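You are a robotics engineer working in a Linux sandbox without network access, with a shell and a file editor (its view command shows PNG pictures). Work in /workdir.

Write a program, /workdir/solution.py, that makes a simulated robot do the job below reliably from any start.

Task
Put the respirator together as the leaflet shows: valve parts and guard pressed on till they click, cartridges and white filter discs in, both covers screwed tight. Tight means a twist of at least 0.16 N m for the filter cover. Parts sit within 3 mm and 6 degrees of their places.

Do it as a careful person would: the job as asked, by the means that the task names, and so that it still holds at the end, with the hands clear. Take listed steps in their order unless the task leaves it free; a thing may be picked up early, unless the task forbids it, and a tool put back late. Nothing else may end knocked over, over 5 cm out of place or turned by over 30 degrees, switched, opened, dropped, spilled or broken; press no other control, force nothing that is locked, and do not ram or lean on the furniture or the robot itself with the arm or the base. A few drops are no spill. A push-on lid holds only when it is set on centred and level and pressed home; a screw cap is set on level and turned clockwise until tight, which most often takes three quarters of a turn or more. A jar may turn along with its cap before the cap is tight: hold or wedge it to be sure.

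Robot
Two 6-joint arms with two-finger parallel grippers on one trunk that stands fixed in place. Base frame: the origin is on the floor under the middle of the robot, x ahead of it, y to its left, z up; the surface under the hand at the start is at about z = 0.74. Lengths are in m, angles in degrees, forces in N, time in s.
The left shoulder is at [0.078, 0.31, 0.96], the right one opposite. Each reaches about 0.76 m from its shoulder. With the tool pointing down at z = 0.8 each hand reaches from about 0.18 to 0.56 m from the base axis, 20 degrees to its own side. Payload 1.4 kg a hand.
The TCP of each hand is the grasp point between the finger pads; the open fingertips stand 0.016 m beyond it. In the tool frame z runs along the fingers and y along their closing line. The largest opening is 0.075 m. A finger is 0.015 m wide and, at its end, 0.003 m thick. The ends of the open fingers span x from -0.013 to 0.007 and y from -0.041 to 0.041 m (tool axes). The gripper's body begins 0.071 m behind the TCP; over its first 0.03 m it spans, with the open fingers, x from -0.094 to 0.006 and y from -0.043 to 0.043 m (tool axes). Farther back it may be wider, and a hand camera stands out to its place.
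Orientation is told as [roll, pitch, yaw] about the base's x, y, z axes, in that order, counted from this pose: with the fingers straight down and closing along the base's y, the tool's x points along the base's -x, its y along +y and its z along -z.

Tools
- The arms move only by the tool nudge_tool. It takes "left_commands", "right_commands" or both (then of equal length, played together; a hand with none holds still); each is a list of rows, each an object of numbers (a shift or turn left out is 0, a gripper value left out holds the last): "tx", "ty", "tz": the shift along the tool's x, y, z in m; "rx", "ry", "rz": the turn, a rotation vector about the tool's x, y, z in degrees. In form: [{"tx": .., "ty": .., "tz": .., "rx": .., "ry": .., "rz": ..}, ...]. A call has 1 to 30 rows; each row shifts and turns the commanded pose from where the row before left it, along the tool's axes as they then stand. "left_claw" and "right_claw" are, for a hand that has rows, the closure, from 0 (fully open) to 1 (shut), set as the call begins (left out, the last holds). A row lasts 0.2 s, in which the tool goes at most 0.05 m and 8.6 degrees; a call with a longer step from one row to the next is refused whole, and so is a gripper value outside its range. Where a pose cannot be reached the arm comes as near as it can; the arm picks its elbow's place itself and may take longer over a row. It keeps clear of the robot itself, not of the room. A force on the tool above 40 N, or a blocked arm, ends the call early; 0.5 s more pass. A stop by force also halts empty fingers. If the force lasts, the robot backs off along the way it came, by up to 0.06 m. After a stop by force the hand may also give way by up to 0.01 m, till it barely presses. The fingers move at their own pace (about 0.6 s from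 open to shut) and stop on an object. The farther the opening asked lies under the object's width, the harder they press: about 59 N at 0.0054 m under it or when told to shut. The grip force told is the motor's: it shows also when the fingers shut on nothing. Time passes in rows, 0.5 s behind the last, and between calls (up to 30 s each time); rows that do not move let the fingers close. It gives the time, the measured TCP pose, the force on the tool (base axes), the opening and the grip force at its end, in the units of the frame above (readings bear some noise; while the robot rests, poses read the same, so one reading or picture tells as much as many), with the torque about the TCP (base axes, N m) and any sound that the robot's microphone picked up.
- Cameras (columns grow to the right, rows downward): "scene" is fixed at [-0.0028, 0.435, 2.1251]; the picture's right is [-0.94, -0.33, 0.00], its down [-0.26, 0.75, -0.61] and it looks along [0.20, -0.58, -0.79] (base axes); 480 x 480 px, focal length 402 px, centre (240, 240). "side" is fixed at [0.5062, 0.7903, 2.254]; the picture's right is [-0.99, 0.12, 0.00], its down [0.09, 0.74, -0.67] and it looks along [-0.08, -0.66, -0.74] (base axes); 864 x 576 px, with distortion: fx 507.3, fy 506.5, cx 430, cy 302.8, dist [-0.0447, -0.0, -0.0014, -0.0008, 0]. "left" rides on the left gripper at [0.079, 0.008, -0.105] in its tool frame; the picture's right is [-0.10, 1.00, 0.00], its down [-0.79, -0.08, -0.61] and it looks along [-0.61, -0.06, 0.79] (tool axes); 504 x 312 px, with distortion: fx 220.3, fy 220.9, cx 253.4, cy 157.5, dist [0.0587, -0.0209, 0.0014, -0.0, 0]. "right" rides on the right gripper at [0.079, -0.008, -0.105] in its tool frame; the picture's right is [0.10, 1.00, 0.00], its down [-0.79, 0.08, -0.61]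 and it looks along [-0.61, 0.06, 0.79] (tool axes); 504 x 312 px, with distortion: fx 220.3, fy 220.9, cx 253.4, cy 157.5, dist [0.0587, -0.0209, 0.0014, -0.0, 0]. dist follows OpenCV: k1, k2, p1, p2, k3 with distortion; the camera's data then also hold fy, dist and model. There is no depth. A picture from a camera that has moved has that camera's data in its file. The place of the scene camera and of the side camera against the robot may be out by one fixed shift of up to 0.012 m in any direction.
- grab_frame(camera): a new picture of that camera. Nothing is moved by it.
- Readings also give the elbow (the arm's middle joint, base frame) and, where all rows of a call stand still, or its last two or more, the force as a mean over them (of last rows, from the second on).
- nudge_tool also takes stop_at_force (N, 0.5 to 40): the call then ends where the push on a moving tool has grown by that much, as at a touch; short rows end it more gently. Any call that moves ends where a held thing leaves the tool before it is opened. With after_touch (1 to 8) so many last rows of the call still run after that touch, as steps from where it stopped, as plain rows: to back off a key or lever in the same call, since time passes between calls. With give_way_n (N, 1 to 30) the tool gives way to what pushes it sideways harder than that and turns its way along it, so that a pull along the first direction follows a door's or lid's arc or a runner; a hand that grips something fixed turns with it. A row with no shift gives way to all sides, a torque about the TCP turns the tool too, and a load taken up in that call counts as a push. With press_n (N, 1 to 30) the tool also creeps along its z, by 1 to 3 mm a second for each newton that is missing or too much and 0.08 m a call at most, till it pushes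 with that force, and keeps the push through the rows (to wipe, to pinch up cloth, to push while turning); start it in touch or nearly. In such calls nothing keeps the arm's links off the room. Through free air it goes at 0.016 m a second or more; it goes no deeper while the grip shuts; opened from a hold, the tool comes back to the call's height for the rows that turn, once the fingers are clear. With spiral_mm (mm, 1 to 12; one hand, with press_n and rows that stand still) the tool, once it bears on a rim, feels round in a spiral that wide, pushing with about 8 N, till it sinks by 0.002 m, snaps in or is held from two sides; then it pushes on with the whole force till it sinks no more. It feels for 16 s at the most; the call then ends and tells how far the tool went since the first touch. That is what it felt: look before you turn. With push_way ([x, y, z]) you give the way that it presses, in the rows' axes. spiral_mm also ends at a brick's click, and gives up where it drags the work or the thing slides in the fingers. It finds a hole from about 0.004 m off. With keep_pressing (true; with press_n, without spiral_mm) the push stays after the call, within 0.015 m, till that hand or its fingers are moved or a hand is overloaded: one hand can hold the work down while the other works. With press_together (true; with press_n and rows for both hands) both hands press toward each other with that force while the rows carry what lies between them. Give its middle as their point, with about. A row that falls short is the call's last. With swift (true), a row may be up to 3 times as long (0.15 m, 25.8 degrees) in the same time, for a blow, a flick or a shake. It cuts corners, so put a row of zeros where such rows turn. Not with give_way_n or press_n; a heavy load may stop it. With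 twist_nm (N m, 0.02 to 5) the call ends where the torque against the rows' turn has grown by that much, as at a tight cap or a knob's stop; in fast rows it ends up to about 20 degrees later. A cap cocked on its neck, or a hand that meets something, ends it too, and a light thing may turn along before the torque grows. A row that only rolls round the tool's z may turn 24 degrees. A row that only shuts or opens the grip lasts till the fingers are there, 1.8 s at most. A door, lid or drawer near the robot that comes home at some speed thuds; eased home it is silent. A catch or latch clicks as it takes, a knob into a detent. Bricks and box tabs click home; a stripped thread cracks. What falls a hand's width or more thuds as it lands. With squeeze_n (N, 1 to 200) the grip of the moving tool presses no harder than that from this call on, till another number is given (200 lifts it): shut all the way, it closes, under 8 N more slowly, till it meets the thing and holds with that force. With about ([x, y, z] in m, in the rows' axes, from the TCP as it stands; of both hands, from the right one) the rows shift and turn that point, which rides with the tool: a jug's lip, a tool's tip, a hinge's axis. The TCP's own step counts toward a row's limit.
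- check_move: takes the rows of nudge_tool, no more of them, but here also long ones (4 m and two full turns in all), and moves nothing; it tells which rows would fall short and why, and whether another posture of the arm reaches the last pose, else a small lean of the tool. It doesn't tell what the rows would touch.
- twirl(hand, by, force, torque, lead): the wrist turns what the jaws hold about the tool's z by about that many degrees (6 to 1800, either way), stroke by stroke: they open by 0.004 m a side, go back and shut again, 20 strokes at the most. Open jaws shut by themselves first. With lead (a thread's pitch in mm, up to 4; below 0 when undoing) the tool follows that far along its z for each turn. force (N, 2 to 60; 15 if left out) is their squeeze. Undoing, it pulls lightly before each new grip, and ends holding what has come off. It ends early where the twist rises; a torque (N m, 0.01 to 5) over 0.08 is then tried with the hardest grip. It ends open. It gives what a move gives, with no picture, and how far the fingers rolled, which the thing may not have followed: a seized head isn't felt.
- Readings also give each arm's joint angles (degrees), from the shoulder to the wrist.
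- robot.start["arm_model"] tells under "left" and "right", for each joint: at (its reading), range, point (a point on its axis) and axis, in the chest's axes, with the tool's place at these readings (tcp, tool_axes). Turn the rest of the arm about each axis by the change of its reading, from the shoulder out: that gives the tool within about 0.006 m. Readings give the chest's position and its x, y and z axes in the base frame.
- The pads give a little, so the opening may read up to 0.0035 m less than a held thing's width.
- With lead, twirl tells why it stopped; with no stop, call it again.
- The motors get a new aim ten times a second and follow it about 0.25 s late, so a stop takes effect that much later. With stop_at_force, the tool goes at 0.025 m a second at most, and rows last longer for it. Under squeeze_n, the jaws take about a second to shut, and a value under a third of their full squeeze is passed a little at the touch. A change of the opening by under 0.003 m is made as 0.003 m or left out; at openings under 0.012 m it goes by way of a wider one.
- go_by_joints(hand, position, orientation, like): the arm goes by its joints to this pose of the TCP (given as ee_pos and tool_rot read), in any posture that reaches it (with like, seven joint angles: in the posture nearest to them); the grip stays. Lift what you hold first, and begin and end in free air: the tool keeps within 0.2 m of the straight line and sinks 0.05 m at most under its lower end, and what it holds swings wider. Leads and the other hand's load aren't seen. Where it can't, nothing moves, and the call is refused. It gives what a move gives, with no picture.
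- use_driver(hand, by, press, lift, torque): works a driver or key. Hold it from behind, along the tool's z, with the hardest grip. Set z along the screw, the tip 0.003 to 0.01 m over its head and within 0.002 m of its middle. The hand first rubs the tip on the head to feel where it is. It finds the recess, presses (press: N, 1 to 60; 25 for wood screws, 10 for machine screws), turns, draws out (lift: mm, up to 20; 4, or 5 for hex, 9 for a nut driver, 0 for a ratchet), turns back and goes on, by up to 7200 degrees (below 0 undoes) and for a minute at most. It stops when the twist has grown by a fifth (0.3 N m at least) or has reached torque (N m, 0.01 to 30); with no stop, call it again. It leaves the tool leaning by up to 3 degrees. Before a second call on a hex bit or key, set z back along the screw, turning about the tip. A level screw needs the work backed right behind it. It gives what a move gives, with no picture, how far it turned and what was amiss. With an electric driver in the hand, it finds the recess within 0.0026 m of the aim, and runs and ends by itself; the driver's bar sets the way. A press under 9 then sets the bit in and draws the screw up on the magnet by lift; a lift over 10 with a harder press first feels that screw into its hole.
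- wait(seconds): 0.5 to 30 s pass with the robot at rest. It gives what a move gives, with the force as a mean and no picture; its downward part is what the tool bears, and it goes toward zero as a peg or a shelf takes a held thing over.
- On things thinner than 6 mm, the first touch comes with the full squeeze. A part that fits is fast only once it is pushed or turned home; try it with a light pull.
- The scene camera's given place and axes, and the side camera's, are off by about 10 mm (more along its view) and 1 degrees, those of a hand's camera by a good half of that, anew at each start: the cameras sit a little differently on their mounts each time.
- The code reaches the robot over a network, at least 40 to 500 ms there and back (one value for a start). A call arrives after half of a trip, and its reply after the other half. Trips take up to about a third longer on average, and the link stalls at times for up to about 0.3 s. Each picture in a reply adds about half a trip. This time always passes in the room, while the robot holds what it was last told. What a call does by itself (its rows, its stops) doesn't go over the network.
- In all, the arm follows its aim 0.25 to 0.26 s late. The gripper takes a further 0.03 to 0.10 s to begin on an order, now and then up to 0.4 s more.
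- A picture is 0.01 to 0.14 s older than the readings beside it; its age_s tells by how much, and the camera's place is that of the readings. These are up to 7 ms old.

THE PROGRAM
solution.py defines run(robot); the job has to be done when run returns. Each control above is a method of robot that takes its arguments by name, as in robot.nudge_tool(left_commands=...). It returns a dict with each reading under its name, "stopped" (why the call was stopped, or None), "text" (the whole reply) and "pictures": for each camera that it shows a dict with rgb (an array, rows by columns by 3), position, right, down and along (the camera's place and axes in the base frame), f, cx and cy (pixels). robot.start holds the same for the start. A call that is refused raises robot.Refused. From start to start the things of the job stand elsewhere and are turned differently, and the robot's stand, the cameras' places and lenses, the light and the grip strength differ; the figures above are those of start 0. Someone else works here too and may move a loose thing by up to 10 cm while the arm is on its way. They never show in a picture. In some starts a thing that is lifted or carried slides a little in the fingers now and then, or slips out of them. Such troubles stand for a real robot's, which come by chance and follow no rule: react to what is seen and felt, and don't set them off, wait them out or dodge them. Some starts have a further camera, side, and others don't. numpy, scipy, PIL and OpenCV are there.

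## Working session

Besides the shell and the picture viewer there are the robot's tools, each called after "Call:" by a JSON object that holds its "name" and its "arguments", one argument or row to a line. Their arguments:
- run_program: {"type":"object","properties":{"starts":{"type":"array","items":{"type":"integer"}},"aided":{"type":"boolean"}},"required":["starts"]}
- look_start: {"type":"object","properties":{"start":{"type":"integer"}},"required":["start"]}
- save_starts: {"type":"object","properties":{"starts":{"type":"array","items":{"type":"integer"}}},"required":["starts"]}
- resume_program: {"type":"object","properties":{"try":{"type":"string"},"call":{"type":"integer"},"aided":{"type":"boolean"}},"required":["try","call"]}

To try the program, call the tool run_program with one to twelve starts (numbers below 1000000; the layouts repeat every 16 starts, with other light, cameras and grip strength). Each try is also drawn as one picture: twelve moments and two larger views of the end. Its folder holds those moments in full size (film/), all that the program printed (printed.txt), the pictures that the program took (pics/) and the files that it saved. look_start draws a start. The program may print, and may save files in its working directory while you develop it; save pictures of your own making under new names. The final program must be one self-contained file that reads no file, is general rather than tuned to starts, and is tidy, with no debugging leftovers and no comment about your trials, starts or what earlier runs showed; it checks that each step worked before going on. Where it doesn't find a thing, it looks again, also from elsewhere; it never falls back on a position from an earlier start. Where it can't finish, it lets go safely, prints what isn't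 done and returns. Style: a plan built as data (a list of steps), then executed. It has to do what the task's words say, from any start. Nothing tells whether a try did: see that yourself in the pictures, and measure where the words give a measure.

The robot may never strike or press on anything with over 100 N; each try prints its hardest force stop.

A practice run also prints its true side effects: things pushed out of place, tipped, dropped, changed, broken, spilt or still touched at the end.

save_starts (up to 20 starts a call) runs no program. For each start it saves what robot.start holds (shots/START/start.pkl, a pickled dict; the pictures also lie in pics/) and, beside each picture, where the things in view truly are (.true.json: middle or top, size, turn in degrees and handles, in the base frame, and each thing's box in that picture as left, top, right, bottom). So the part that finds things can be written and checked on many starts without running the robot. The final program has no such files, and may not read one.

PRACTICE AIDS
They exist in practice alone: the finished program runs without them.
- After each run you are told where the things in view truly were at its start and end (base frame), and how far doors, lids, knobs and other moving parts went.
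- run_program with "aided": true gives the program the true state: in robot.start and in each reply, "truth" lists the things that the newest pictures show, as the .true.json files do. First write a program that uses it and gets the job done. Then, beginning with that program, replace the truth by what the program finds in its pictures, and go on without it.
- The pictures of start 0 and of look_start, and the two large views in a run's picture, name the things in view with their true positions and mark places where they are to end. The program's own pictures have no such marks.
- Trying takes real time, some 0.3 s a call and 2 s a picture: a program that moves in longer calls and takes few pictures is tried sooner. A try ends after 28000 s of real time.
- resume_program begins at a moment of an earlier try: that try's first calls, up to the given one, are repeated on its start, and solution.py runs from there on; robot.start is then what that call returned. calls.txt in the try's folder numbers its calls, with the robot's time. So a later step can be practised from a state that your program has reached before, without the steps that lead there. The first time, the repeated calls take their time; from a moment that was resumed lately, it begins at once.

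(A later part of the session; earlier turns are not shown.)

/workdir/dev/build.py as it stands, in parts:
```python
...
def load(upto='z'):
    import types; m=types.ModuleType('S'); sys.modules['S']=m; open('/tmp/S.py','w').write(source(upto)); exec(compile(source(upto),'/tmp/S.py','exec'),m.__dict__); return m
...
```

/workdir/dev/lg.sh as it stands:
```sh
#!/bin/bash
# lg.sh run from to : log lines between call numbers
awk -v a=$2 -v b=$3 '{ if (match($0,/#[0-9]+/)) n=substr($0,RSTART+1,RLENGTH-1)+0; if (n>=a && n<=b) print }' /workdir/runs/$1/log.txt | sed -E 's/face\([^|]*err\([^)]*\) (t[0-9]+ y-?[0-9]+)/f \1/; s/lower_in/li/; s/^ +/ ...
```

```bash
cd /workdir; dev/lg.sh 049_start64 1500 1600 210 | grep -v "trim\|line_up\|sink" | head -60
```

```text
#1503 come_round:1622 r cove on(-0.5 -0.6 73.0) t0.3 true(0.4 -0.0 71.5) t0 y189 s80 | cove on(0.5 -0.5 70.0) t0.5 true(0.7 0.0 69.5) t0 y61 s100 F(-2 -1 1) w75.0
 #1504 come_round F(-0.3 -0.2 1.5) Tz 0.00 moved(-0.9 -0.5 -0.2) yaw -0 w69.0 g8
 #1505 sweep F(5.4 3.6 1.4) Tz 0.10 moved(-3.5 2.6 -2.3) yaw -162 w69.0 g7
 #1506 relax F(-1.0 -0.9 -0.1) Tz -0.02 moved(-0.2 -0.1 0.1) yaw -0
>> #1513 stroke right lean 4 162 deg, turned 690 fork 76 t=2239 real=3117
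 #1514 sweep F(3.7 2.2 -0.5) Tz -0.06 moved(3.6 -2.9 5.4) yaw 162 w75.0 g0
#1517 stroke:1999 r cove on(-0.5 -0.6 72.0) t0.3 true(-0.5 -0.5 69.5) t0 y27 s88 | cove on(0.5 -0.5 70.0) t0.5 true(-0.2 -0.4 69.5) t0 y61 s96 F(3 2 0) w75.0
#1521 take_aim:1606 r cove on(-0.5 -0.6 71.9) t0.3 true(-0.5 -0.5 69.5) t0 y27 s88 | cove on(0.5 -0.5 70.0) t0.5 true(-0.2 -0.4 69.5) t0 y61 s98 F(-1 -1 1) w75.0
#1524 take_aim:1606 r cove on(-0.4 -0.6 71.9) t0.3 true(-0.9 0.4 69.5) t0 y27 s90 | cove on(0.5 -0.5 70.0) t0.5 true(-0.6 0.5 69.5) t0 y61 s98 F(-0 -0 -0) w75.0
#1533 come_round:1622 r cove on(-0.4 -0.6 71.7) t0.3 true(-0.9 0.4 69.5) t0 y27 s84 | cove on(0.5 -0.5 70.0) t0.5 true(-0.6 0.5 69.5) t0 y61 s100 F(-1 -1 1) w75.0
 #1534 come_round F(-1.1 -0.7 1.0) Tz 0.04 moved(-0.5 -0.4 -0.7) yaw -0 w69.2 g8
 #1537 nudge_tool {'stopped': 'stopped in row 13 (right hand): the torque grew by the amount asked; the commanded pose is now the measured one', 'stopped in row 13 (right hand)': 'the torque grew by the amount 
 #1537 sweep F(0.5 -0.5 1.5) Tz -0.10 moved(-5.5 0.1 -1.1) yaw -68 w68.7 g27
 #1538 relax F(-3.1 -1.2 -1.2) Tz -0.01 moved(-0.0 0.1 0.1) yaw -0
>> #1538 twist {'twist_nm': 0.3} asked -162 got -68 (True, np.False_) fork -2.5
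 #1539 sweep F(-0.9 2.2 4.2) Tz 0.46 moved(-2.5 3.1 -0.3) yaw -11 w68.7 g27
 #1540 relax F(-2.1 -0.5 0.6) Tz 0.06 moved(-0.0 -0.1 0.3) yaw 0
 #1541 relax F(-2.9 2.3 0.6) Tz -0.01 moved(0.9 0.2 -0.2) yaw 0
 #1542 steady F(1.3 0.2 -0.3) Tz 0.02 moved(4.6 1.2 0.3) yaw 1 w57.5 g1
!! #1542 stroke: the fork has lost the cover
!! #1542 tighten: the fork has lost the cover
>> #1542 recover  t=2286 real=3202
 #1543 nudge_tool {'stopped': 'stopped in row 2 (left hand): the held thing left the tool; the commanded pose is now the measured one', 'stopped in row 2 (left hand)': 'the held thing left the tool; the command
>> #1547 tighten  t=2298 real=3215
#1552 get_set:2048 r cove on(-0.4 -0.6 71.8) t0.3 true(0.9 0.2 69.5) t0 y324 s90 | cove on(0.5 -0.5 70.0) t0.5 true(-0.2 -0.2 69.5) t0 y62 s93 F(3 2 0) w75.0
>> #1552 set_fork  t=2313 real=3225
#1557 set_fork:1963 l cove on(0.5 -0.5 70.0) t0.5 true(-0.2 -0.2 69.5) t0 y62 s100 | cove on(-0.4 -0.6 71.1) t0.3 true(0.9 0.2 69.5) t0 y324 s95 F(1 0 2) w75.0
#1561 set_fork:1963 l cove on(0.5 -0.5 70.0) t0.5 true(-0.2 -0.2 69.5) t0 y62 s84 | cove on(-0.4 -0.6 70.9) t0.3 true(0.9 0.2 69.5) t0 y324 s100 F(6 1 -1) w75.0
#1564 set_fork:1963 l cove on(0.5 -0.5 70.0) t0.5 true(-0.2 -0.2 69.5) t0 y62 s91 | cove on(-0.4 -0.6 70.8) t0.3 true(0.9 0.2 69.5) t0 y324 s100 F(6 0 -1) w75.0
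 #1566 steady F(3.3 -0.7 -0.2) Tz -0.02 moved(-0.3 0.4 -0.1) yaw 0 w68.5 g6
>> #1566 stroke right lean 4 162 deg, turned 769 fork 76 t=2340 real=3244
#1569 stroke:1999 r cove on(-0.4 -0.6 70.9) t0.3 true(0.2 -0.5 69.5) t0 y324 s85 | cove on(0.5 -0.5 70.0) t0.5 true(-0.2 -0.2 69.5) t0 y62 s92 F(3 3 0) w75.0
#1573 take_aim:1606 r cove on(-0.4 -0.6 70.9) t0.3 true(0.2 -0.5 69.5) t0 y324 s86 | cove on(0.5 -0.5 70.0) t0.5 true(0.6 -0.9 69.5) t0 y62 s89 F(-2 -1 0) w75.0
#1576 take_aim:1606 r cove on(-0.4 -0.6 70.9) t0.3 true(0.2 -0.5 69.5) t0 y324 s85 | cove on(0.5 -0.5 70.0) t0.5 true(0.6 -0.9 69.5) t0 y62 s87 F(-0 -0 -0) w75.0
#1579 take_aim:1606 r cove on(-0.4 -0.6 70.9) t0.3 true(0.2 -0.5 69.5) t0 y324 s82 | cove on(0.5 -0.5 70.0) t0.5 true(0.6 -0.9 69.5) t0 y62 s90 F(1 1 0) w75.0
#1588 come_round:1622 r cove on(-0.4 -0.6 70.8) t0.3 true(-0.5 0.1 69.5) t0 y324 s84 | cove on(0.5 -0.5 70.0) t0.5 true(-0.2 -0.2 69.5) t0 y62 s98 F(-2 -2 1) w75.0
 #1589 come_round F(-2.2 -1.6 0.8) Tz 0.02 moved(0.1 0.0 -0.1) yaw -0 w69.1 g7
 #1592 nudge_tool {'stopped': 'stopped in row 3 (right hand): the torque grew by the amount asked; the commanded pose is now the measured one', 'stopped in row 3 (right hand)': 'the torque grew by the amount as
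 #1592 sweep F(2.2 2.2 1.5) Tz -0.12 moved(0.7 3.4 0.2) yaw -4 w68.7 g27
 #1593 relax F(-1.1 -1.0 -0.3) Tz -0.01 moved(-0.4 0.6 0.3) yaw 0
>> #1593 twist {'twist_nm': 0.3} asked -162 got -4 (True, np.False_) fork -2.5
 #1594 nudge_tool {'stopped': 'stopped in row 5 (right hand): the torque grew by the amount asked; the commanded pose is now the measured one', 'stopped in row 5 (right hand)': 'the torque grew by the amount as
 #1594 sweep F(0.3 0.1 0.4) Tz -0.03 moved(-1.9 2.0 -0.3) yaw -5 w68.7 g27
 #1595 relax F(-2.2 -1.8 -0.7) Tz 0.03 moved(-0.1 0.1 -0.0) yaw 0
>> #1595 twist {'twist_nm': 0.5} asked -14 got -5 (True, np.False_) fork -1.6
 #1596 relax F(-5.7 0.0 0.1) Tz 0.03 moved(-0.1 0.0 -0.1) yaw 0
 #1597 steady F(-0.3 -0.7 -0.0) Tz 0.00 moved(1.9 -0.4 0.2) yaw -0 w69.3 g2
```

```bash
cd /workdir; for s in 53 64 65 66 67 68 70 72 73; do echo "== $s"; grep -E 'sweep .*g(2[0-9]|3[0-9])$|steady|>> #[0-9]+ (twist|stroke)' runs/049_start$s/log.txt | sed -E 's/F\([^)]*\) //; s/\{.twist_nm.: //; s/np\.//g; s/^ +/ /' | awk '/stroke/{s=$0;next} /sweep/{if(s)print s; s=""} {print}' | sed -E 's/^>> #[0-9]+ stroke/\nS/; s/t=.*//; s/^ #[0-9]+ //; s/^>> #[0-9]+ twist.*fork/fk/; s/moved\([^)]*\) //; s/steady Tz [-0-9.]+ yaw -?[0-9]+/| steady/; s/ g[0-9]+$//; s/sweep/|/' | tr '\n' ' ' | sed 's/ S /\nS /g' | cut -c1-200; echo; done
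```

```text
== 53
| steady w68.4 
S left lean 0 162 deg, turned 689 fork 76  | Tz -0.14 yaw -44 w68.4 fk -8.5 | steady w69.6 | steady w67.6 
S right lean 4 162 deg, turned 690 fork 76  | Tz -0.07 yaw -45 w68.4 fk -3.2 | Tz -0.04 yaw -3 w68.4 fk -2.8 | steady w68.0 

== 64
| steady w68.5 
S left lean 4 162 deg, turned 689 fork 76  | Tz -0.11 yaw -40 w68.6 fk -4.0 | Tz 0.58 yaw -10 w68.6 | steady w68.8 
S left lean 4 162 deg, turned 739 fork 76  | Tz -0.19 yaw -7 w68.6 fk -6.6 | Tz 0.43 yaw -11 w68.6 | steady w71.2 
S left lean 4 162 deg, turned 757 fork 76  | Tz -0.06 yaw -5 w68.7 fk -5.6 | Tz 0.02 yaw -1 w68.6 fk -0.6 | steady w71.5 | steady w68.5 
S right lean 4 162 deg, turned 690 fork 76  | Tz -0.10 yaw -68 w68.7 fk -2.5 | Tz 0.46 yaw -11 w68.7 | steady w57.5 | steady w68.5 
S right lean 4 162 deg, turned 769 fork 76  | Tz -0.12 yaw -4 w68.7 fk -2.5 | Tz -0.03 yaw -5 w68.7 fk -1.6 | steady w69.3 | steady w68.0 
S right lean 0 162 deg, turned 720 fork 76  | Tz -0.08 yaw 161 w68.4 | steady w68.0 | steady w68.0 
S right lean 0 162 deg, turned 688 fork 76  | Tz -0.07 yaw -38 w68.7 fk -3.3 | Tz -0.02 yaw -6 w68.7 fk -6.1 | steady w67.9 

== 65
| steady w68.8 
S left lean 0 162 deg, turned 689 fork 76  | Tz -0.02 yaw -45 w68.0 fk -10.6 | steady w68.8 | steady w68.0 
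S right lean 0 162 deg, turned 689 fork 76  | Tz -0.12 yaw -34 w68.8 fk -0.8 | Tz 0.43 yaw -12 w68.8 | steady w68.4 
S right lean 0 162 deg, turned 735 fork 76  | Tz -0.14 yaw -5 w68.8 fk -5.1 | Tz -0.09 yaw -4 w68.8 fk -3.3 | steady w69.8 

== 66
| steady w68.3 
S left lean 0 162 deg, turned 689 fork 76  | Tz -0.15 yaw -38 w68.8 fk -1.3 | Tz 0.53 yaw -11 w68.8 fk -8.0 | steady w68.1 | steady w67.6 
S right lean 4 162 deg, turned 689 fork 76  | Tz -0.15 yaw -55 w67.9 fk -8.8 | steady w63.9 

== 67
| steady w68.2 
S left lean 0 162 deg, turned 689 fork 76  | Tz -0.11 yaw -38 w68.6 fk -1.9 | Tz 0.37 yaw -11 w68.6 fk -8.5 | steady w68.4 | steady w66.9 
S right lean 4 162 deg, turned 689 fork 76  | Tz 0.00 yaw -53 w68.4 fk -2.4 | Tz -0.04 yaw -8 w68.4 fk -8.7 | steady w63.4 

== 68
| steady w68.3 
S right lean 0 162 deg, turned 689 fork 76  | Tz -0.08 yaw -37 w68.6 fk -4.0 | Tz 0.01 yaw -9 w68.6 fk -10.4 | steady w67.2 | steady w67.9 
S left lean 0 162 deg, turned 690 fork 76  | Tz -0.07 yaw -60 w68.6 fk -7.7 | steady w69.3 

== 70
| steady w68.2 
S right lean 4 162 deg, turned 690 fork 76  | Tz -0.11 yaw -31 w68.8 fk -0.6 | Tz 0.43 yaw -12 w68.8 | steady w67.2 
S right lean 4 162 deg, turned 732 fork 76  | Tz -0.12 yaw -5 w68.8 fk -4.0 | Tz -0.11 yaw -5 w68.8 fk -3.0 | steady w66.9 | steady w68.2 
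S left lean 0 162 deg, turned 690 fork 76  | Tz -0.04 yaw -55 w67.8 fk -3.3 | Tz 0.48 yaw -11 w67.8 fk -8.7 | steady w67.8 

== 72
| steady w68.2 
S left lean 4 162 deg, turned 690 fork 76  | Tz -0.13 yaw -32 w68.9 fk -0.3 | Tz 0.28 yaw -12 w68.9 | steady w68.6 
S left lean 4 162 deg, turned 734 fork 76  | Tz -0.13 yaw -7 w68.6 fk -8.8 | steady w70.0 | steady w68.6 | steady w68.4 
S right lean 0 162 deg, turned 690 fork 76  | Tz -0.11 yaw -39 w68.2 fk -4.6 | Tz -0.03 yaw -6 w68.0 fk -4.0 | steady w69.1 

== 73
| steady w68.3 | steady w68.3 
S left lean 12 162 deg, turned 690 fork 76  | Tz 0.00 yaw -47 w67.9 fk -16.0 | steady w69.8 | steady w68.6 
S right lean 0 162 deg, turned 690 fork 76  | Tz -0.05 yaw -34 w67.9 fk -3.8 | Tz 0.01 yaw -9 w67.9 fk -8.1 | steady w69.4 | steady w67.9 
S left lean 0 162 deg, turned 720 fork 76  | Tz -0.05 yaw 161 w68.6 | steady w68.3 | steady w67.9 
S left lean 0 162 deg, turned 689 fork 76  | Tz -0.15 yaw -39 w68.3 fk -2.4 | Tz 0.53 yaw -10 w68.3 | steady w68.6 
S left lean 0 162 deg, turned 738 fork 76  | Tz -0.04 yaw -7 w68.3 fk -5.8 | Tz 0.32 yaw -11 w68.3 | steady w60.8 
S left lean 0 162 deg, turned 757 fork 76  | Tz 0.03 yaw -162 w68.6 | steady w0.0 | steady w68.3 
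S right lean 4 162 deg, turned 919 fork 76  | Tz -0.11 yaw -5 w68.6 fk -3.7 | Tz -0.05 yaw -4 w68.6 fk -2.2 | steady w69.4 | steady w68.6 
S left lean 0 162 deg, turned 720 fork 76  | Tz -0.09 yaw 162 w68.6 | steady w68.6 | steady w67.9 
S left lean 0 162 deg, turned 689 fork 76  | Tz -0.01 yaw -47 w68.3 fk -14.8 | steady w68.3 
```

```bash
cd /workdir; dev/lg.sh 049_start73 2840 2900 230 | grep -v "trim\|line_up\|sink" | sed -E "s/nudge_tool \{'stopped': (.{50}).*/\1/" | head -50; grep "stroke" runs/049_start73/log.txt | grep ">>" | head -3; python3 - <<'EOF'
import pickle
L=pickle.load(open('/workdir/runs/049_start73/log.pkl','rb'))
import numpy as np
n=0
for name,kw,r in L:
    if 'refused' in r: continue
    if 2805<=n<=2890 and r.get('truth'):
        f=[t for t in r['truth'] if 'facep' in t['name']]
        if f: print(n,np.round(f[0]['centre'],3),f[0]['yaw'],np.round(r.get('right_ee_pos',[0]),3))
    n+=1
EOF
```

```text
#2841 come_round:1622 l cove on(0.6 -0.5 70.2) t0.9 true(-0.2 -0.4 69.5) t0 y30 s91 | cove on(-0.4 -0.4 70.3) t1.2 true(-0.5 -0.5 69.5) t0 y6 s82 F(-3 3 -0) w74.9
 #2842 come_round F(0.9 -0.8 1.2) Tz -0.05 moved(0.7 -0.7 0.3) yaw 0 w69.0 g7
 #2845 'stopped in row 3 (left hand): the torque grew by 
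 #2845 sweep F(1.6 -1.4 0.8) Tz -0.04 moved(3.8 -0.1 0.2) yaw -7 w68.3 g30
 #2846 relax F(-4.4 5.3 -2.9) Tz -0.03 moved(-0.3 0.3 -0.2) yaw -0
>> #2846 twist {'twist_nm': 0.3} asked -162 got -7 (True, np.False_) fork -5.8
 #2847 sweep F(-6.3 6.0 2.6) Tz 0.32 moved(4.9 -0.1 -1.5) yaw -11 w68.3 g29
 #2848 relax F(-7.1 7.5 -1.2) Tz 0.01 moved(0.3 -0.2 0.9) yaw -0
 #2849 relax F(1.3 -0.1 -2.8) Tz 0.01 moved(-1.5 -0.1 -0.5) yaw 0
 #2850 steady F(-0.4 -1.0 0.0) Tz 0.03 moved(-4.0 0.8 0.8) yaw 0 w60.8 g3
>> #2858 stroke left lean 0 162 deg, turned 757 fork 76 t=3873 real=5077
 #2859 sweep F(7.1 -6.9 1.0) Tz -0.02 moved(-0.3 -1.0 -2.2) yaw 19 w74.9 g0
#2862 stroke:1999 l cove on(0.6 -0.5 70.2) t0.9 true(-0.8 -0.4 68.5) t1 y29 s90 | cove on(-0.4 -0.4 70.3) t1.2 true(-1.0 -0.9 69.5) t1 y6 s96 F(6 -5 1) w74.9
#2866 take_aim:1606 l cove on(0.6 -0.5 70.3) t0.9 true(-0.1 0.3 69.5) t1 y29 s91 | cove on(-0.4 -0.4 70.3) t1.2 true(-0.3 -0.3 70.5) t1 y6 s95 F(1 -1 1) w74.9
#2870 take_aim:1606 l cove on(0.6 -0.5 70.3) t0.9 true(-0.1 0.3 69.5) t1 y29 s92 | cove on(-0.4 -0.4 70.3) t1.2 true(-0.3 -0.3 70.5) t1 y6 s92 F(-4 3 -1) w74.9
#2880 come_round:1622 l cove on(0.6 -0.5 70.3) t0.9 true(-0.1 0.3 69.5) t1 y29 s89 | cove on(-0.4 -0.4 70.3) t1.2 true(-0.3 -0.3 70.5) t1 y6 s87 F(-5 4 -0) w74.9
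 #2881 come_round F(-3.7 2.9 0.5) Tz 0.01 moved(-0.4 0.3 -0.1) yaw -0 w69.0 g7
 #2885 sweep F(1.6 -1.9 3.7) Tz 0.03 moved(-8.6 7.4 0.1) yaw -162 w68.6 g30
 #2886 relax F(3.3 -2.2 1.3) Tz 0.00 moved(-0.2 -0.5 0.8) yaw -0
 #2887 steady F(0.7 0.6 -1.8) Tz 0.06 moved(3.7 -0.3 2.2) yaw -0 w0.0 g0
!! #2887 stroke: the fork has lost the cover
!! #2887 tighten: the fork has lost the cover
>> #2887 recover  t=3920 real=5161
>> #2892 tighten  t=3931 real=5168
#2897 get_set:2048 l cove on(0.6 -0.5 70.5) t0.9 true(-0.1 -0.6 69.5) t0 y30 s95 | cove on(-0.4 -0.4 70.3) t1.2 true(-96.1 -0.6 69.5) t0 y30 s0!,0!,0! F(-6 4 -2) w74.9
!! #2897 tighten: the filter cover has moved
>> #2897 recover  t=3949 real=5179
>> #2897 tighten  t=3949 real=5179
>> #1475 stroke right lean 0 162 deg, turned 44 fork 76 t=1858 real=2404
>> #1785 stroke left lean 12 162 deg, turned 44 fork 76 t=2300 real=2908
>> #1818 stroke left lean 12 162 deg, turned 205 fork 76 t=2341 real=2985
2805 [ 0.367 -0.074  0.787] -100.0 [0]
2806 [ 0.367 -0.074  0.787] -100.0 [ 0.366 -0.143  0.842]
2807 [ 0.367 -0.074  0.787] -100.0 [ 0.366 -0.143  0.842]
2808 [ 0.367 -0.074  0.787] -100.0 [ 0.366 -0.143  0.842]
2809 [ 0.368 -0.073  0.787] -107.0 [ 0.363 -0.141  0.843]
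2810 [ 0.368 -0.073  0.787] -107.0 [ 0.363 -0.141  0.843]
2811 [ 0.368 -0.069  0.787] -116.0 [ 0.357 -0.138  0.844]
2812 [ 0.368 -0.069  0.787] -116.0 [ 0.357 -0.138  0.844]
2813 [ 0.368 -0.069  0.787] -116.0 [ 0.356 -0.138  0.843]
2814 [ 0.368 -0.069  0.787] -116.0 [ 0.354 -0.138  0.843]
2815 [ 0.368 -0.069  0.787] -116.0 [ 0.354 -0.138  0.843]
2816 [ 0.368 -0.069  0.787] -116.0 [ 0.354 -0.138  0.843]
2817 [ 0.368 -0.069  0.787] -116.0 [ 0.354 -0.138  0.843]
2818 [ 0.368 -0.069  0.787] -116.0 [ 0.354 -0.138  0.843]
2819 [ 0.368 -0.069  0.787] -116.0 [ 0.354 -0.138  0.843]
2820 [ 0.368 -0.069  0.787] -116.0 [ 0.354 -0.138  0.843]
2821 [ 0.368 -0.069  0.787] -116.0 [ 0.354 -0.138  0.843]
2822 [ 0.368 -0.069  0.787] -116.0 [ 0.354 -0.138  0.843]
2823 [ 0.368 -0.069  0.787] -116.0 [ 0.354 -0.138  0.843]
2824 [ 0.368 -0.069  0.787] -116.0 [ 0.354 -0.138  0.843]
2825 [ 0.368 -0.069  0.787] -116.0 [ 0.354 -0.138  0.843]
2826 [ 0.368 -0.069  0.787] -116.0 [0]
2827 [ 0.368 -0.069  0.787] -116.0 [ 0.354 -0.138  0.843]
2828 [ 0.368 -0.069  0.787] -116.0 [ 0.354 -0.138  0.843]
2829 [ 0.368 -0.069  0.787] -116.0 [0]
2830 [ 0.368 -0.069  0.787] -116.0 [ 0.354 -0.138  0.843]
2831 [ 0.368 -0.069  0.787] -116.0 [ 0.354 -0.138  0.843]
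2832 [ 0.368 -0.069  0.787] -116.0 [0]
2833 [ 0.368 -0.069  0.787] -116.0 [ 0.354 -0.138  0.843]
2834 [ 0.368 -0.069  0.787] -116.0 [ 0.354 -0.138  0.843]
2835 [ 0.368 -0.069  0.787] -116.0 [ 0.354 -0.138  0.843]
2836 [ 0.368 -0.069  0.787] -116.0 [ 0.354 -0.138  0.843]
2837 [ 0.368 -0.069  0.787] -116.0 [ 0.354 -0.138  0.843]
2838 [ 0.369 -0.069  0.787] -116.0 [ 0.354 -0.138  0.843]
2839 [ 0.369 -0.069  0.787] -116.0 [ 0.354 -0.138  0.843]
2840 [ 0.369 -0.069  0.787] -116.0 [ 0.355 -0.138  0.843]
2841 [ 0.369 -0.069  0.787] -116.0 [0]
2842 [ 0.369 -0.069  0.787] -116.0 [ 0.355 -0.138  0.843]
2843 [ 0.369 -0.069  0.787] -116.0 [ 0.355 -0.138  0.843]
2844 [ 0.369 -0.069  0.787] -116.0 [ 0.355 -0.138  0.843]
2845 [ 0.367 -0.064  0.787] -124.0 [ 0.349 -0.135  0.844]
2846 [ 0.367 -0.064  0.787] -124.0 [ 0.349 -0.135  0.844]
2847 [ 0.366 -0.058  0.788] -135.0 [ 0.345 -0.134  0.844]
2848 [ 0.366 -0.058  0.788] -135.0 [ 0.345 -0.134  0.844]
2849 [ 0.366 -0.058  0.787] -135.0 [ 0.343 -0.134  0.844]
2850 [ 0.367 -0.058  0.788] -134.0 [ 0.339 -0.133  0.845]
2851 [ 0.367 -0.058  0.788] -134.0 [ 0.339 -0.133  0.845]
2852 [ 0.367 -0.057  0.788] -134.0 [ 0.34  -0.133  0.845]
2853 [ 0.367 -0.057  0.788] -134.0 [ 0.34  -0.133  0.845]
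2854 [ 0.367 -0.057  0.788] -134.0 [ 0.34  -0.133  0.845]
2855 [ 0.368 -0.057  0.788] -134.0 [ 0.34  -0.133  0.845]
2856 [ 0.368 -0.057  0.788] -134.0 [ 0.34  -0.133  0.845]
2857 [ 0.368 -0.057  0.788] -134.0 [ 0.34  -0.133  0.845]
2858 [ 0.371 -0.055  0.788] -130.0 [ 0.342 -0.134  0.845]
2859 [ 0.371 -0.055  0.788] -130.0 [ 0.343 -0.135  0.844]
2860 [ 0.371 -0.055  0.788] -130.0 [ 0.342 -0.135  0.844]
2861 [ 0.371 -0.055  0.788] -130.0 [ 0.343 -0.135  0.844]
2862 [ 0.371 -0.055  0.788] -130.0 [0]
2863 [ 0.371 -0.055  0.787] -130.0 [ 0.343 -0.135  0.844]
2864 [ 0.371 -0.055  0.787] -130.0 [ 0.343 -0.135  0.844]
2865 [ 0.371 -0.054  0.787] -130.0 [ 0.343 -0.135  0.844]
2866 [ 0.371 -0.054  0.787] -130.0 [0]
2867 [ 0.371 -0.054  0.787] -130.0 [ 0.343 -0.135  0.844]
2868 [ 0.371 -0.054  0.787] -130.0 [ 0.343 -0.135  0.844]
2869 [ 0.371 -0.054  0.787] -130.0 [ 0.343 -0.135  0.844]
2870 [ 0.371 -0.054  0.787] -130.0 [0]
2871 [ 0.371 -0.054  0.787] -130.0 [ 0.343 -0.135  0.844]
2872 [ 0.371 -0.054  0.787] -130.0 [ 0.343 -0.135  0.844]
2873 [ 0.371 -0.054  0.787] -130.0 [ 0.343 -0.135  0.844]
2874 [ 0.371 -0.054  0.787] -130.0 [ 0.343 -0.135  0.844]
2875 [ 0.371 -0.054  0.787] -130.0 [ 0.343 -0.135  0.844]
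2876 [ 0.371 -0.054  0.787] -130.0 [ 0.343 -0.135  0.844]
2877 [ 0.371 -0.054  0.787] -130.0 [ 0.343 -0.135  0.844]
2878 [ 0.371 -0.054  0.787] -130.0 [ 0.343 -0.135  0.844]
2879 [ 0.371 -0.054  0.787] -130.0 [ 0.343 -0.135  0.844]
2880 [ 0.371 -0.054  0.787] -130.0 [0]
2881 [ 0.371 -0.054  0.787] -130.0 [ 0.343 -0.135  0.844]
2882 [ 0.371 -0.054  0.787] -130.0 [ 0.343 -0.135  0.844]
2883 [ 0.371 -0.054  0.787] -130.0 [ 0.346 -0.134  0.845]
2884 [ 0.371 -0.054  0.787] -130.0 [ 0.347 -0.119  0.849]
2885 [0.426 0.018 0.788] 68.0 [ 0.341 -0.116  0.847]
2886 [0.426 0.018 0.788] 68.0 [ 0.341 -0.116  0.847]
2887 [0.426 0.018 0.788] 68.0 [ 0.346 -0.118  0.849]
2888 [0.426 0.019 0.787] 68.0 [ 0.346 -0.118  0.849]
2889 [0.426 0.019 0.787] 68.0 [ 0.346 -0.118  0.849]
2890 [0.426 0.019 0.787] 68.0 [ 0.346 -0.118  0.85 ]
```

```bash
cd /workdir; cat src/e_find.py; sed -n 1,162p src/b_shapes.py
```

```text
# ---------------------------------------------------------------- finding things in pictures

CELL = 2 * MM
GRID_X, GRID_Y = 0.1 + np.arange(350) * CELL, -0.6 + np.arange(600) * CELL
GRID = np.dstack(np.meshgrid(GRID_X, GRID_Y, indexing="ij"))
COMPASS = np.c_[np.cos(np.arange(16) * np.pi / 8), np.sin(np.arange(16) * np.pi / 8)]
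# How a round thing stands out: the mix of log red, green and blue that is higher on it and by how much,
# the radii that show this colour, a radius just outside, and the heights of its top and its foot (mm).
LOOKS = {"blue": ((-0.3, -0.7, 1), 0.4, (0, 10), 20, 3, 0),
         "orange": ((1, -1, 0), 0.25, (0, 8), 18, 3, 0),
         "cover": ((-1, 1, 0), 0.5, (29,), 40, 32, 0),
         "white": ((0, 0, 1), 0.3, (0, 12, 23), 34, 3, -3),
         "seat": ((0, 0, 1), 0.2, (3, 13), 20, 14, 0),
         "guard": ((-0.3, -0.4, -0.3), 0.4, (0, 16), 25, 33, 0),
         "cup": ((-1, 0, 0), 0.5, (14, 26), 37, 0, -34),
         "port": ((-1, 0, 0), 0.4, (6, 13), 24, 0, -20)}


def moved(image, offset):
    """A map whose cells hold what lies at this offset from them."""
    shift = np.float32([[1, 0, -offset[1] / CELL], [0, 1, -offset[0] / CELL]])
    return cv2.warpAffine(image, shift, image.shape[::-1], flags=cv2.INTER_NEAREST, borderValue=np.nan)


class Overhead:
    """A view laid flat, to search it for things that stand upright."""

    def __init__(self, view):
        self.view, self.eye = view, view.eye
        self.logs = np.log(view.rgb + 10)

    def flat(self, image, z, zoom=1):
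        """The image on the plane at height z; not a number where it does not show that."""
        points = self.eye.inv()(np.insert(GRID[2::5, 2::5], 2, z, axis=2))
        pixels = cv2.resize(self.view.project(points).astype(np.float32), None, fx=5 * zoom, fy=5 * zoom)
        depth = cv2.resize(points[..., 2].astype(np.float32), None, fx=5 * zoom, fy=5 * zoom)
        hidden = (sample(self.view.blind, pixels, cv2.INTER_NEAREST) > 0) | (depth < 0.05) | (depth > 0.5)
        return np.where(hidden, np.float32("nan"), sample(image, pixels))

    def rings(self, z):
        """How much the picture looks like circles within circles round each cell."""
        grey = self.flat(self.logs.mean(2), z, 2)
        slope = cv2.Sobel(grey, -1, 0, 1) + 1j * cv2.Sobel(grey, -1, 1, 0)
        with np.errstate(invalid="ignore"):
            grain = np.nan_to_num(slope ** 2 / (np.abs(slope) ** 2 + 0.15 ** 2))
        offsets = np.arange(-13, 14)[:, None] + 1j * np.arange(-13, 14)
        kernel = (np.abs(np.abs(offsets) - 7.5) < 5) * np.exp(2j * np.angle(offsets))
        return sum(cv2.filter2D(cv2.resize(part(grain), None, fx=0.5, fy=0.5, interpolation=cv2.INTER_AREA), -1, part(kernel))
                   for part in (np.real, np.imag)) / np.abs(kernel).sum()

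    def facing(self, way):
        """For each cell, the cosine between a compass direction and the way to the camera."""
        toward = self.eye.t[:2] - GRID
        return toward @ way / np.maximum(np.linalg.norm(toward, axis=2), MM)

    def band(self, z):
        """How much of a cartridge's brown band shows on the near side of each cell."""
        top, wall, floor = (self.flat(self.logs @ np.float32([1, -1, 0]), z + up * MM) for up in (26, 13, 0))
        total, count = 0, 0
        for way in COMPASS:
            rise = moved(wall, way * 29 * MM) - np.maximum(moved(top, way * 18 * MM), moved(floor, way * 38 * MM))
            near = (self.facing(way) > 0.45) & np.isfinite(rise)
            total, count = total + np.where(near, np.clip(rise / 0.1, 0, 1), 0), count + near
        return cv2.GaussianBlur(total / np.maximum(count, 5), (0, 0), 1)

    def likeness(self, kind, z):
        """For each cell, from 0 to about 1: how much it looks as if such a thing stood there with its foot at z."""
        if kind == "cartridge":
            return np.maximum(self.rings(z + HEIGHT[kind]) / 0.6, self.band(z))
        mix, step, inner, outer, top, foot = LOOKS[kind]
        colour = self.logs @ np.float32(mix)
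        upper, lower = self.flat(colour, z + top * MM), self.flat(colour, z + foot * MM)
        total, count = 0, 0
        for way in COMPASS * MM:
            inside = np.min([moved(upper, way * radius) for radius in inner], 0)
            rise = inside - np.where(self.facing(way) > 0, moved(lower, way * outer), moved(upper, way * outer))
            total, count = total + np.nan_to_num(np.clip(rise / step, 0, 1)), count + np.isfinite(rise)
        return cv2.GaussianBlur(total / np.maximum(count, 14), (0, 0), 1)

    def places(self, kind):
        """The likeliest poses of a loose part."""
        z = BOARD_Z + (0.005 if kind == "white" else -0.001)
        score = self.likeness(kind, z)
        peaks = (score >= 0.72) & (score == cv2.dilate(score, np.ones((21, 21))))
        return [Pose([*place, z]) for place in GRID[peaks][np.argsort(-score[peaks])[:4]]]

    def facepiece_places(self, tops):
        """The likeliest pose of the facepiece, given for each site what shows there and at what height."""
        maps = {top: self.likeness(top[0], BOARD_Z + top[1]) for top in set(tops.values())}
        best, places = 0.6, []
        for yaw in np.arange(0, 360, 5) * DEG:
            turn = rot(UP * yaw)
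            scores = np.nan_to_num([moved(maps[top], turn @ SITES[site]) for site, top in tops.items()])
            score = (scores.sum(0) + scores.min(0)) / 4
            if score.max() > best:
                best, places = score.max(), [Pose([*GRID.reshape(-1, 2)[score.argmax()], BOARD_Z], turn)]
        return places


def find_furniture(views):
    """From the survey's views: the board's pose, and a height map of all that stays in its place."""
    stack = np.array([[each.flat(each.logs[..., colour].copy(), BOARD_Z) for colour in range(3)]
                      for each in map(Overhead, views)])
    red, green, blue = np.ma.median(np.ma.masked_invalid(stack), axis=0).filled(0)
    wood, best = np.clip(red - blue, *np.percentile((red - blue)[red > 0], [25, 85])), -np.inf
    offsets = np.dstack(np.meshgrid(np.arange(-125, 126), np.arange(-195, 196), indexing="ij")) * CELL
    for yaw in np.arange(-12, 12.1, 0.5) * DEG:
        turn = rot(UP * yaw)
        beyond = (np.abs(offsets @ turn[:2, :2]) - BOARD_HALF).max(2)
        kernel = np.float32(np.where(beyond < 0, 1 + 3 * (beyond > -0.02), -4 * (beyond < 0.02)))
        score = cv2.filter2D(wood - np.median(wood), -1, kernel, borderType=cv2.BORDER_CONSTANT)
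        if score.max() > best:
            best, board = score.max(), Pose([*GRID.reshape(-1, 2)[score.argmax()], BOARD_Z], turn)

    local = (GRID - board.t[:2]) @ board.R[:2, :2]
    on_board = (np.abs(local) < BOARD_HALF).all(2)
    heights = np.where(on_board, BOARD_Z, TABLE_Z)
    for place, radius in BOARD_STANDS:
        heights[np.linalg.norm(local - place, axis=2) < radius] = STAND_Z
    heights[GRID_X < BODY_FRONT] = BODY_TOP

    behind = (local[..., 0] > BOARD_HALF[0] + 0.004) & (np.abs(local[..., 1]) < 0.35)
    paper = cv2.morphologyEx(np.uint8(behind & (blue > np.median(green[on_board]) - 0.08)), cv2.MORPH_OPEN, np.ones((5, 25)))
    x, y = local[(paper > 0) if paper.sum() > 1500 else behind].T
    foot = np.percentile(x, 0.5)
    ends = np.percentile(y[x < foot + 0.03], [0, 100]) + [-0.01, 0.01]
    slope = np.clip((local[..., 0] - foot) / np.tan(LEAFLET_LEAN), 0, 0.27)
    leaflet = TABLE_Z + slope * (local[..., 1] > ends[0]) * (local[..., 1] < ends[1])
    return board, np.float32(np.maximum(heights, leaflet))

# ---------------------------------------------------------------- the things' shapes

TABLE_Z, BOARD_Z, STAND_Z = 0.740, 0.748, 0.7565
BOARD_HALF = np.array([0.15, 0.33])
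BOARD_STANDS = (((-0.095, 0.075), 0.021), ((-0.05, 0.265), 0.02), ((-0.05, -0.265), 0.02))   # places and radii
LEAFLET_LEAN = 34 * DEG
BODY_FRONT, BODY_TOP = 0.17, 0.853
BODY_DECK = np.array([*product(np.linspace(-0.1, BODY_FRONT, 18), np.linspace(-0.45, 0.45, 46), [BODY_TOP])])

# Each stuff with the mix of red, green and blue that falls off at its border.
# Where two stuffs meet, the one listed first tells what to look for.
DARK = (-0.33, -0.33, -0.33)
STUFFS = {"b": (-1, 0, 1),        # blue
          "o": (1, -1, 0),        # orange
          "t": (-1, 0.5, 0.5),    # teal
          "r": DARK,              # the cartridge's rings and the seat's holes
          "c": (0.6, -0.5, -0.6),  # the cartridge's brown band
          "w": (-0.35, 0, 0.95),  # white, and bright metal
          "n": DARK,              # inside the facepiece's tubes
          "k": DARK,              # black
          "d": (-1, 0, 0.5),      # the facepiece's grey dome
          "x": (0, 0, 0)}         # anything else
ELSE = len(STUFFS) - 1
CONTRAST = np.array(list(STUFFS.values()), np.float32)
BLOOM = np.array([1.0 if stuff in "bo" else 0.35 for stuff in STUFFS])     # by how many pixels it may look too wide


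class Lathe:
    """A turned solid. Its profile lists (radius, height) in mm, with a stuff for each stretch;
    'rims' are the corners and 'walls' the stretches that show as outlines; 'fine' rims show only from near."""

    def __init__(self, profile, stuffs, rims=(), walls=(), at=(0, 0, 0), stretch=1.0, fine=()):
        self.profile = np.array(profile, float) * MM
        self.stuffs = np.array([list(STUFFS).index(s) for s in stuffs])
        self.rims, self.walls, self.fine = list(rims), walls, list(fine)
        self.at = np.array(at, float) * MM
        self.scale = np.array([1, stretch, 1])
        self.r0, self.z0 = self.profile[:-1].T
        run, rise = np.diff(self.profile, axis=0).T
        self.rise = np.where(rise == 0, 1e-6, rise)
        self.slope = run / self.rise

    def hit(self, eye, rays):
        """How far along each ray it is met first, and the stuff there."""
        c, d = (eye - self.at) / self.scale, rays / self.scale
        radius, growth = self.r0 + self.slope * (c[2] - self.z0), self.slope * d[:, 2:]
        a = (d[:, :2] ** 2).sum(1, keepdims=True) - growth ** 2
        b = d[:, :2] @ c[:2, None] - radius * growth
        with np.errstate(all="ignore"):
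            root = np.sqrt(b ** 2 - a * (c[:2] @ c[:2] - radius ** 2))
            t = np.stack([(-b - root) / a, (root - b) / a])
            share = (c[2] + t * d[:, 2:] - self.z0) / self.rise
            t = np.where((t > 0) & (share >= 0) & (share <= 1), t, np.inf).min(0)
        return t.min(1), self.stuffs[t.argmin(1)]

    def outline(self, eye, spacing):
        """Points on its rims and silhouettes as seen from the eye, with their tangents."""
        points, tangents = [np.zeros((0, 3))], [np.zeros((0, 3))]
        near = spacing < 5 * MM * np.sqrt(abs(eye[2]) / norm(eye))
        for radius, z in self.profile[self.rims + self.fine if near else self.rims]:
            a = np.linspace(0, 2 * np.pi, int(np.clip(2 * np.pi * radius / spacing, 10, 72)), False)
            points.append(np.c_[radius * np.cos(a), radius * np.sin(a), z + 0 * a])
            tangents.append(np.c_[-np.sin(a), np.cos(a), 0 * a])
        c = eye - self.at
        for i in self.walls:
            cosine = (self.r0[i] + self.slope[i] * (c[2] - self.z0[i])) / max(np.hypot(c[0], c[1]), 1e-6)
            count = int(np.clip(abs(self.rise[i]) / spacing, 1, 12))
            up = (np.arange(count) + 0.5) / count * self.rise[i]
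            for side in (1, -1) if abs(cosine) < 1 else ():
                a = np.arctan2(c[1], c[0]) + side * np.arccos(cosine)
                along = np.array([self.slope[i] * np.cos(a), self.slope[i] * np.sin(a), 1])
                points.append([self.r0[i] * np.cos(a), self.r0[i] * np.sin(a), self.z0[i]] + np.outer(up, along))
                tangents.append(np.tile(along, (count, 1)))
        return np.vstack(points) + self.at, np.vstack(tangents)


def valve_disc(radius, stuff):
    return [Lathe([(0, 11.4), (6.3, 11.4), (6.3, 0.8), (radius, 0.8), (radius, 0), (0, 0)], stuff * 5, [1, 3, 4], [1])]


def drum(radius, low, high, stuffs):
    return [Lathe([(0, high), (radius, high), (radius, low), (0, low)], stuffs, [1, 2], [1])]


def mound(radius, height, at, stretch):
    a = np.array([90, 60, 35, 15, 0]) * DEG
    profile = np.c_[radius * np.cos(a), height * np.sin(a)].tolist() + [(radius, -at[2])]
    return Lathe(profile, "ddddd", at=at, stretch=stretch)


CUP_AT = [np.array([48.0, 10.3, 78.0]), np.array([-48.0, 10.3, 78.0])]
PORT_AT = np.array([0, -51.7, 56.6])
PORT, CUPS = ("port",), ("first cup", "second cup")
SITES = {site: at * [MM, MM, 0] for site, at in zip(PORT + CUPS, [PORT_AT] + CUP_AT)}
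RUBBER, KNOB = ("orange", "blue"), 12.6 * MM
RING_RADII = (5, 10, 15, 20, 24.45)
SHAPES = {
    "facepiece": [Lathe([(0, -26), (30.6, -26), (30.6, 0), (31.2, 0), (31.2, -26.2), (27, -26.3), (15, -58)],
                        "nnkkkk", [2, 3, 4], [3], at) for at in CUP_AT]
    + [Lathe([(0, -7), (12.6, -7), (12.6, 0), (16.2, 0), (16.2, -6.4), (19.5, -6.4), (19.5, -25), (19.5, -45)],
             "nnkkkkk", [2, 3, 5], [3, 5], PORT_AT),
       mound(56.4, 35.3, (0, -15.5, 13.5), 0.93), mound(38.4, 56.8, (0, 15.8, 1.6), 1.42)],
    "seat": [Lathe([(0, 22), (2.7, 22), (2.7, 14), (15.1, 14), (15.1, 5), (11.5, 5), (11.5, 0), (0, 0)],
                   "w" * 7, [3, 4, 6], [3, 5])]
    + [Lathe([(0, 14.05), (2.8, 14.05)], "r", [1], at=(8.5 * np.cos(a), 8.5 * np.sin(a), 0))
       for a in np.arange(6) * 60 * DEG],
    "orange": valve_disc(13.5, "o"),
    "guard": drum(19.65, 0, 32.6, "kkk"),
    "blue": valve_disc(15.9, "b"),
    "cartridge": [Lathe([(0, 26)] + [(r + d, 26) for r in RING_RADII for d in (-1, 1)]
                        + [(28.5, 26), (28.9, 24.2), (28.9, 2), (28.9, 0), (0, 0)],
                        "wr" * 5 + "wwcwx", range(11, 14), [12], fine=range(3, 11))],
    "white": drum(28.2, -0.9, 3.2, "www"),
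    "cover": [Lathe([(0, 30.1), (25.3, 30.1), (25.3, 32.5), (33.8, 32.5), (34.9, 28), (34.9, 0), (31.5, 0)],
                    "xttttt", [1, 2, 3, 5], [4])],
}
RADIUS = {"facepiece": 0.085, "seat": 0.015, "orange": 0.0135, "guard": 0.02, "blue": 0.016,
          "cartridge": 0.029, "white": 0.0285, "cover": 0.035}
HEIGHT = {"facepiece": 0.078, "seat": 0.022, "orange": 0.012, "guard": 0.034, "blue": 0.012,
          "cartridge": 0.026, "white": 0.006, "cover": 0.033}
# Discs that cover the facepiece seen from above: centre and radius in mm, and whether it stands on them.
FOOTPRINT = [((0, -13, 0), 56, True), ((0, 35, 0), 36, True), (PORT_AT, 20, False)] + [(at, 35, False) for at in CUP_AT]
NAMES = {"facepiece": "facepiece", "seat": "valve seat", "orange": "orange valve disc", "guard": "valve guard",
         "blue": "blue valve disc", "cartridge": "cartridge", "white": "white filter disc", "cover": "filter cover"}

# The right hand's two fingers in mm, with y counted outward from the finger's inner face:
# the edges that its camera sees, and the other corners.
FINGER_EDGES = np.array([
    [[-30.14, 0.25, -13.63], [-7.53, -0.04, 13.23], [3.88, 0.17, 14.04], [5.58, 2.04, 13.04],
     [4.61, 7.58, -13.64], [4.44, 19.8, -42.6]],
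    [[-26.88, 0.38, -10.78], [-6.53, -0.04, 13.73], [5.0, 0.05, 14.33], [5.84, 1.87, 13.45],
     [6.6, 6.54, -14.96], [7.72, 17.55, -43.87]]])
FINGER_BACK = np.array([[-59, 0, -47], [-59, 10, -47], [6, 0, -66], [6, 24, -66], [6, 22, -48], [-59, 0, -66]])


def finger_points(hand, which, opening, corners):
    """Corners of a finger in the tool's frame."""
    points = np.array(corners) * MM + [0, opening / 2, 0]
    return points * [1, (1 - 2 * which) * SIDE[hand], 1]


def box(low, high):
    return np.array([[x, y, z] for x in (low[0], high[0]) for y in (low[1], high[1]) for z in (low[2], high[2])]) * MM


def hand_hulls(hand, opening):
    """Convex lumps that make up a hand, in the tool's frame: fingers, carriage, rail, motor and camera."""
    lumps = []
    for which, edges in enumerate(FINGER_EDGES):
        lumps.append(finger_points(hand, which, opening, np.vstack([edges[:5], [[6, 0, -14]]])))
        lumps.append(finger_points(hand, which, opening, np.vstack([edges[[0, 4, 5]], [[6, 0, -14]], FINGER_BACK])))
    half = opening / 2 / MM + 26
    return lumps + [box((-88, -half, -75), (6, half, -47)), box((-94, -43, -101), (6, 43, -66)),
                    box((-74, -30, -170), (-14, 30, -101)), box((66, -24, -133), (101, 24, -100))]


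def filled(lump, steps=5):
    """Points all over a convex lump."""
    i, j = np.triu_indices(len(lump), 1)
    shares = np.arange(1, steps)[:, None, None] / steps
    return np.vstack([lump, (lump[i] * shares + lump[j] * (1 - shares)).reshape(-1, 3)])
```

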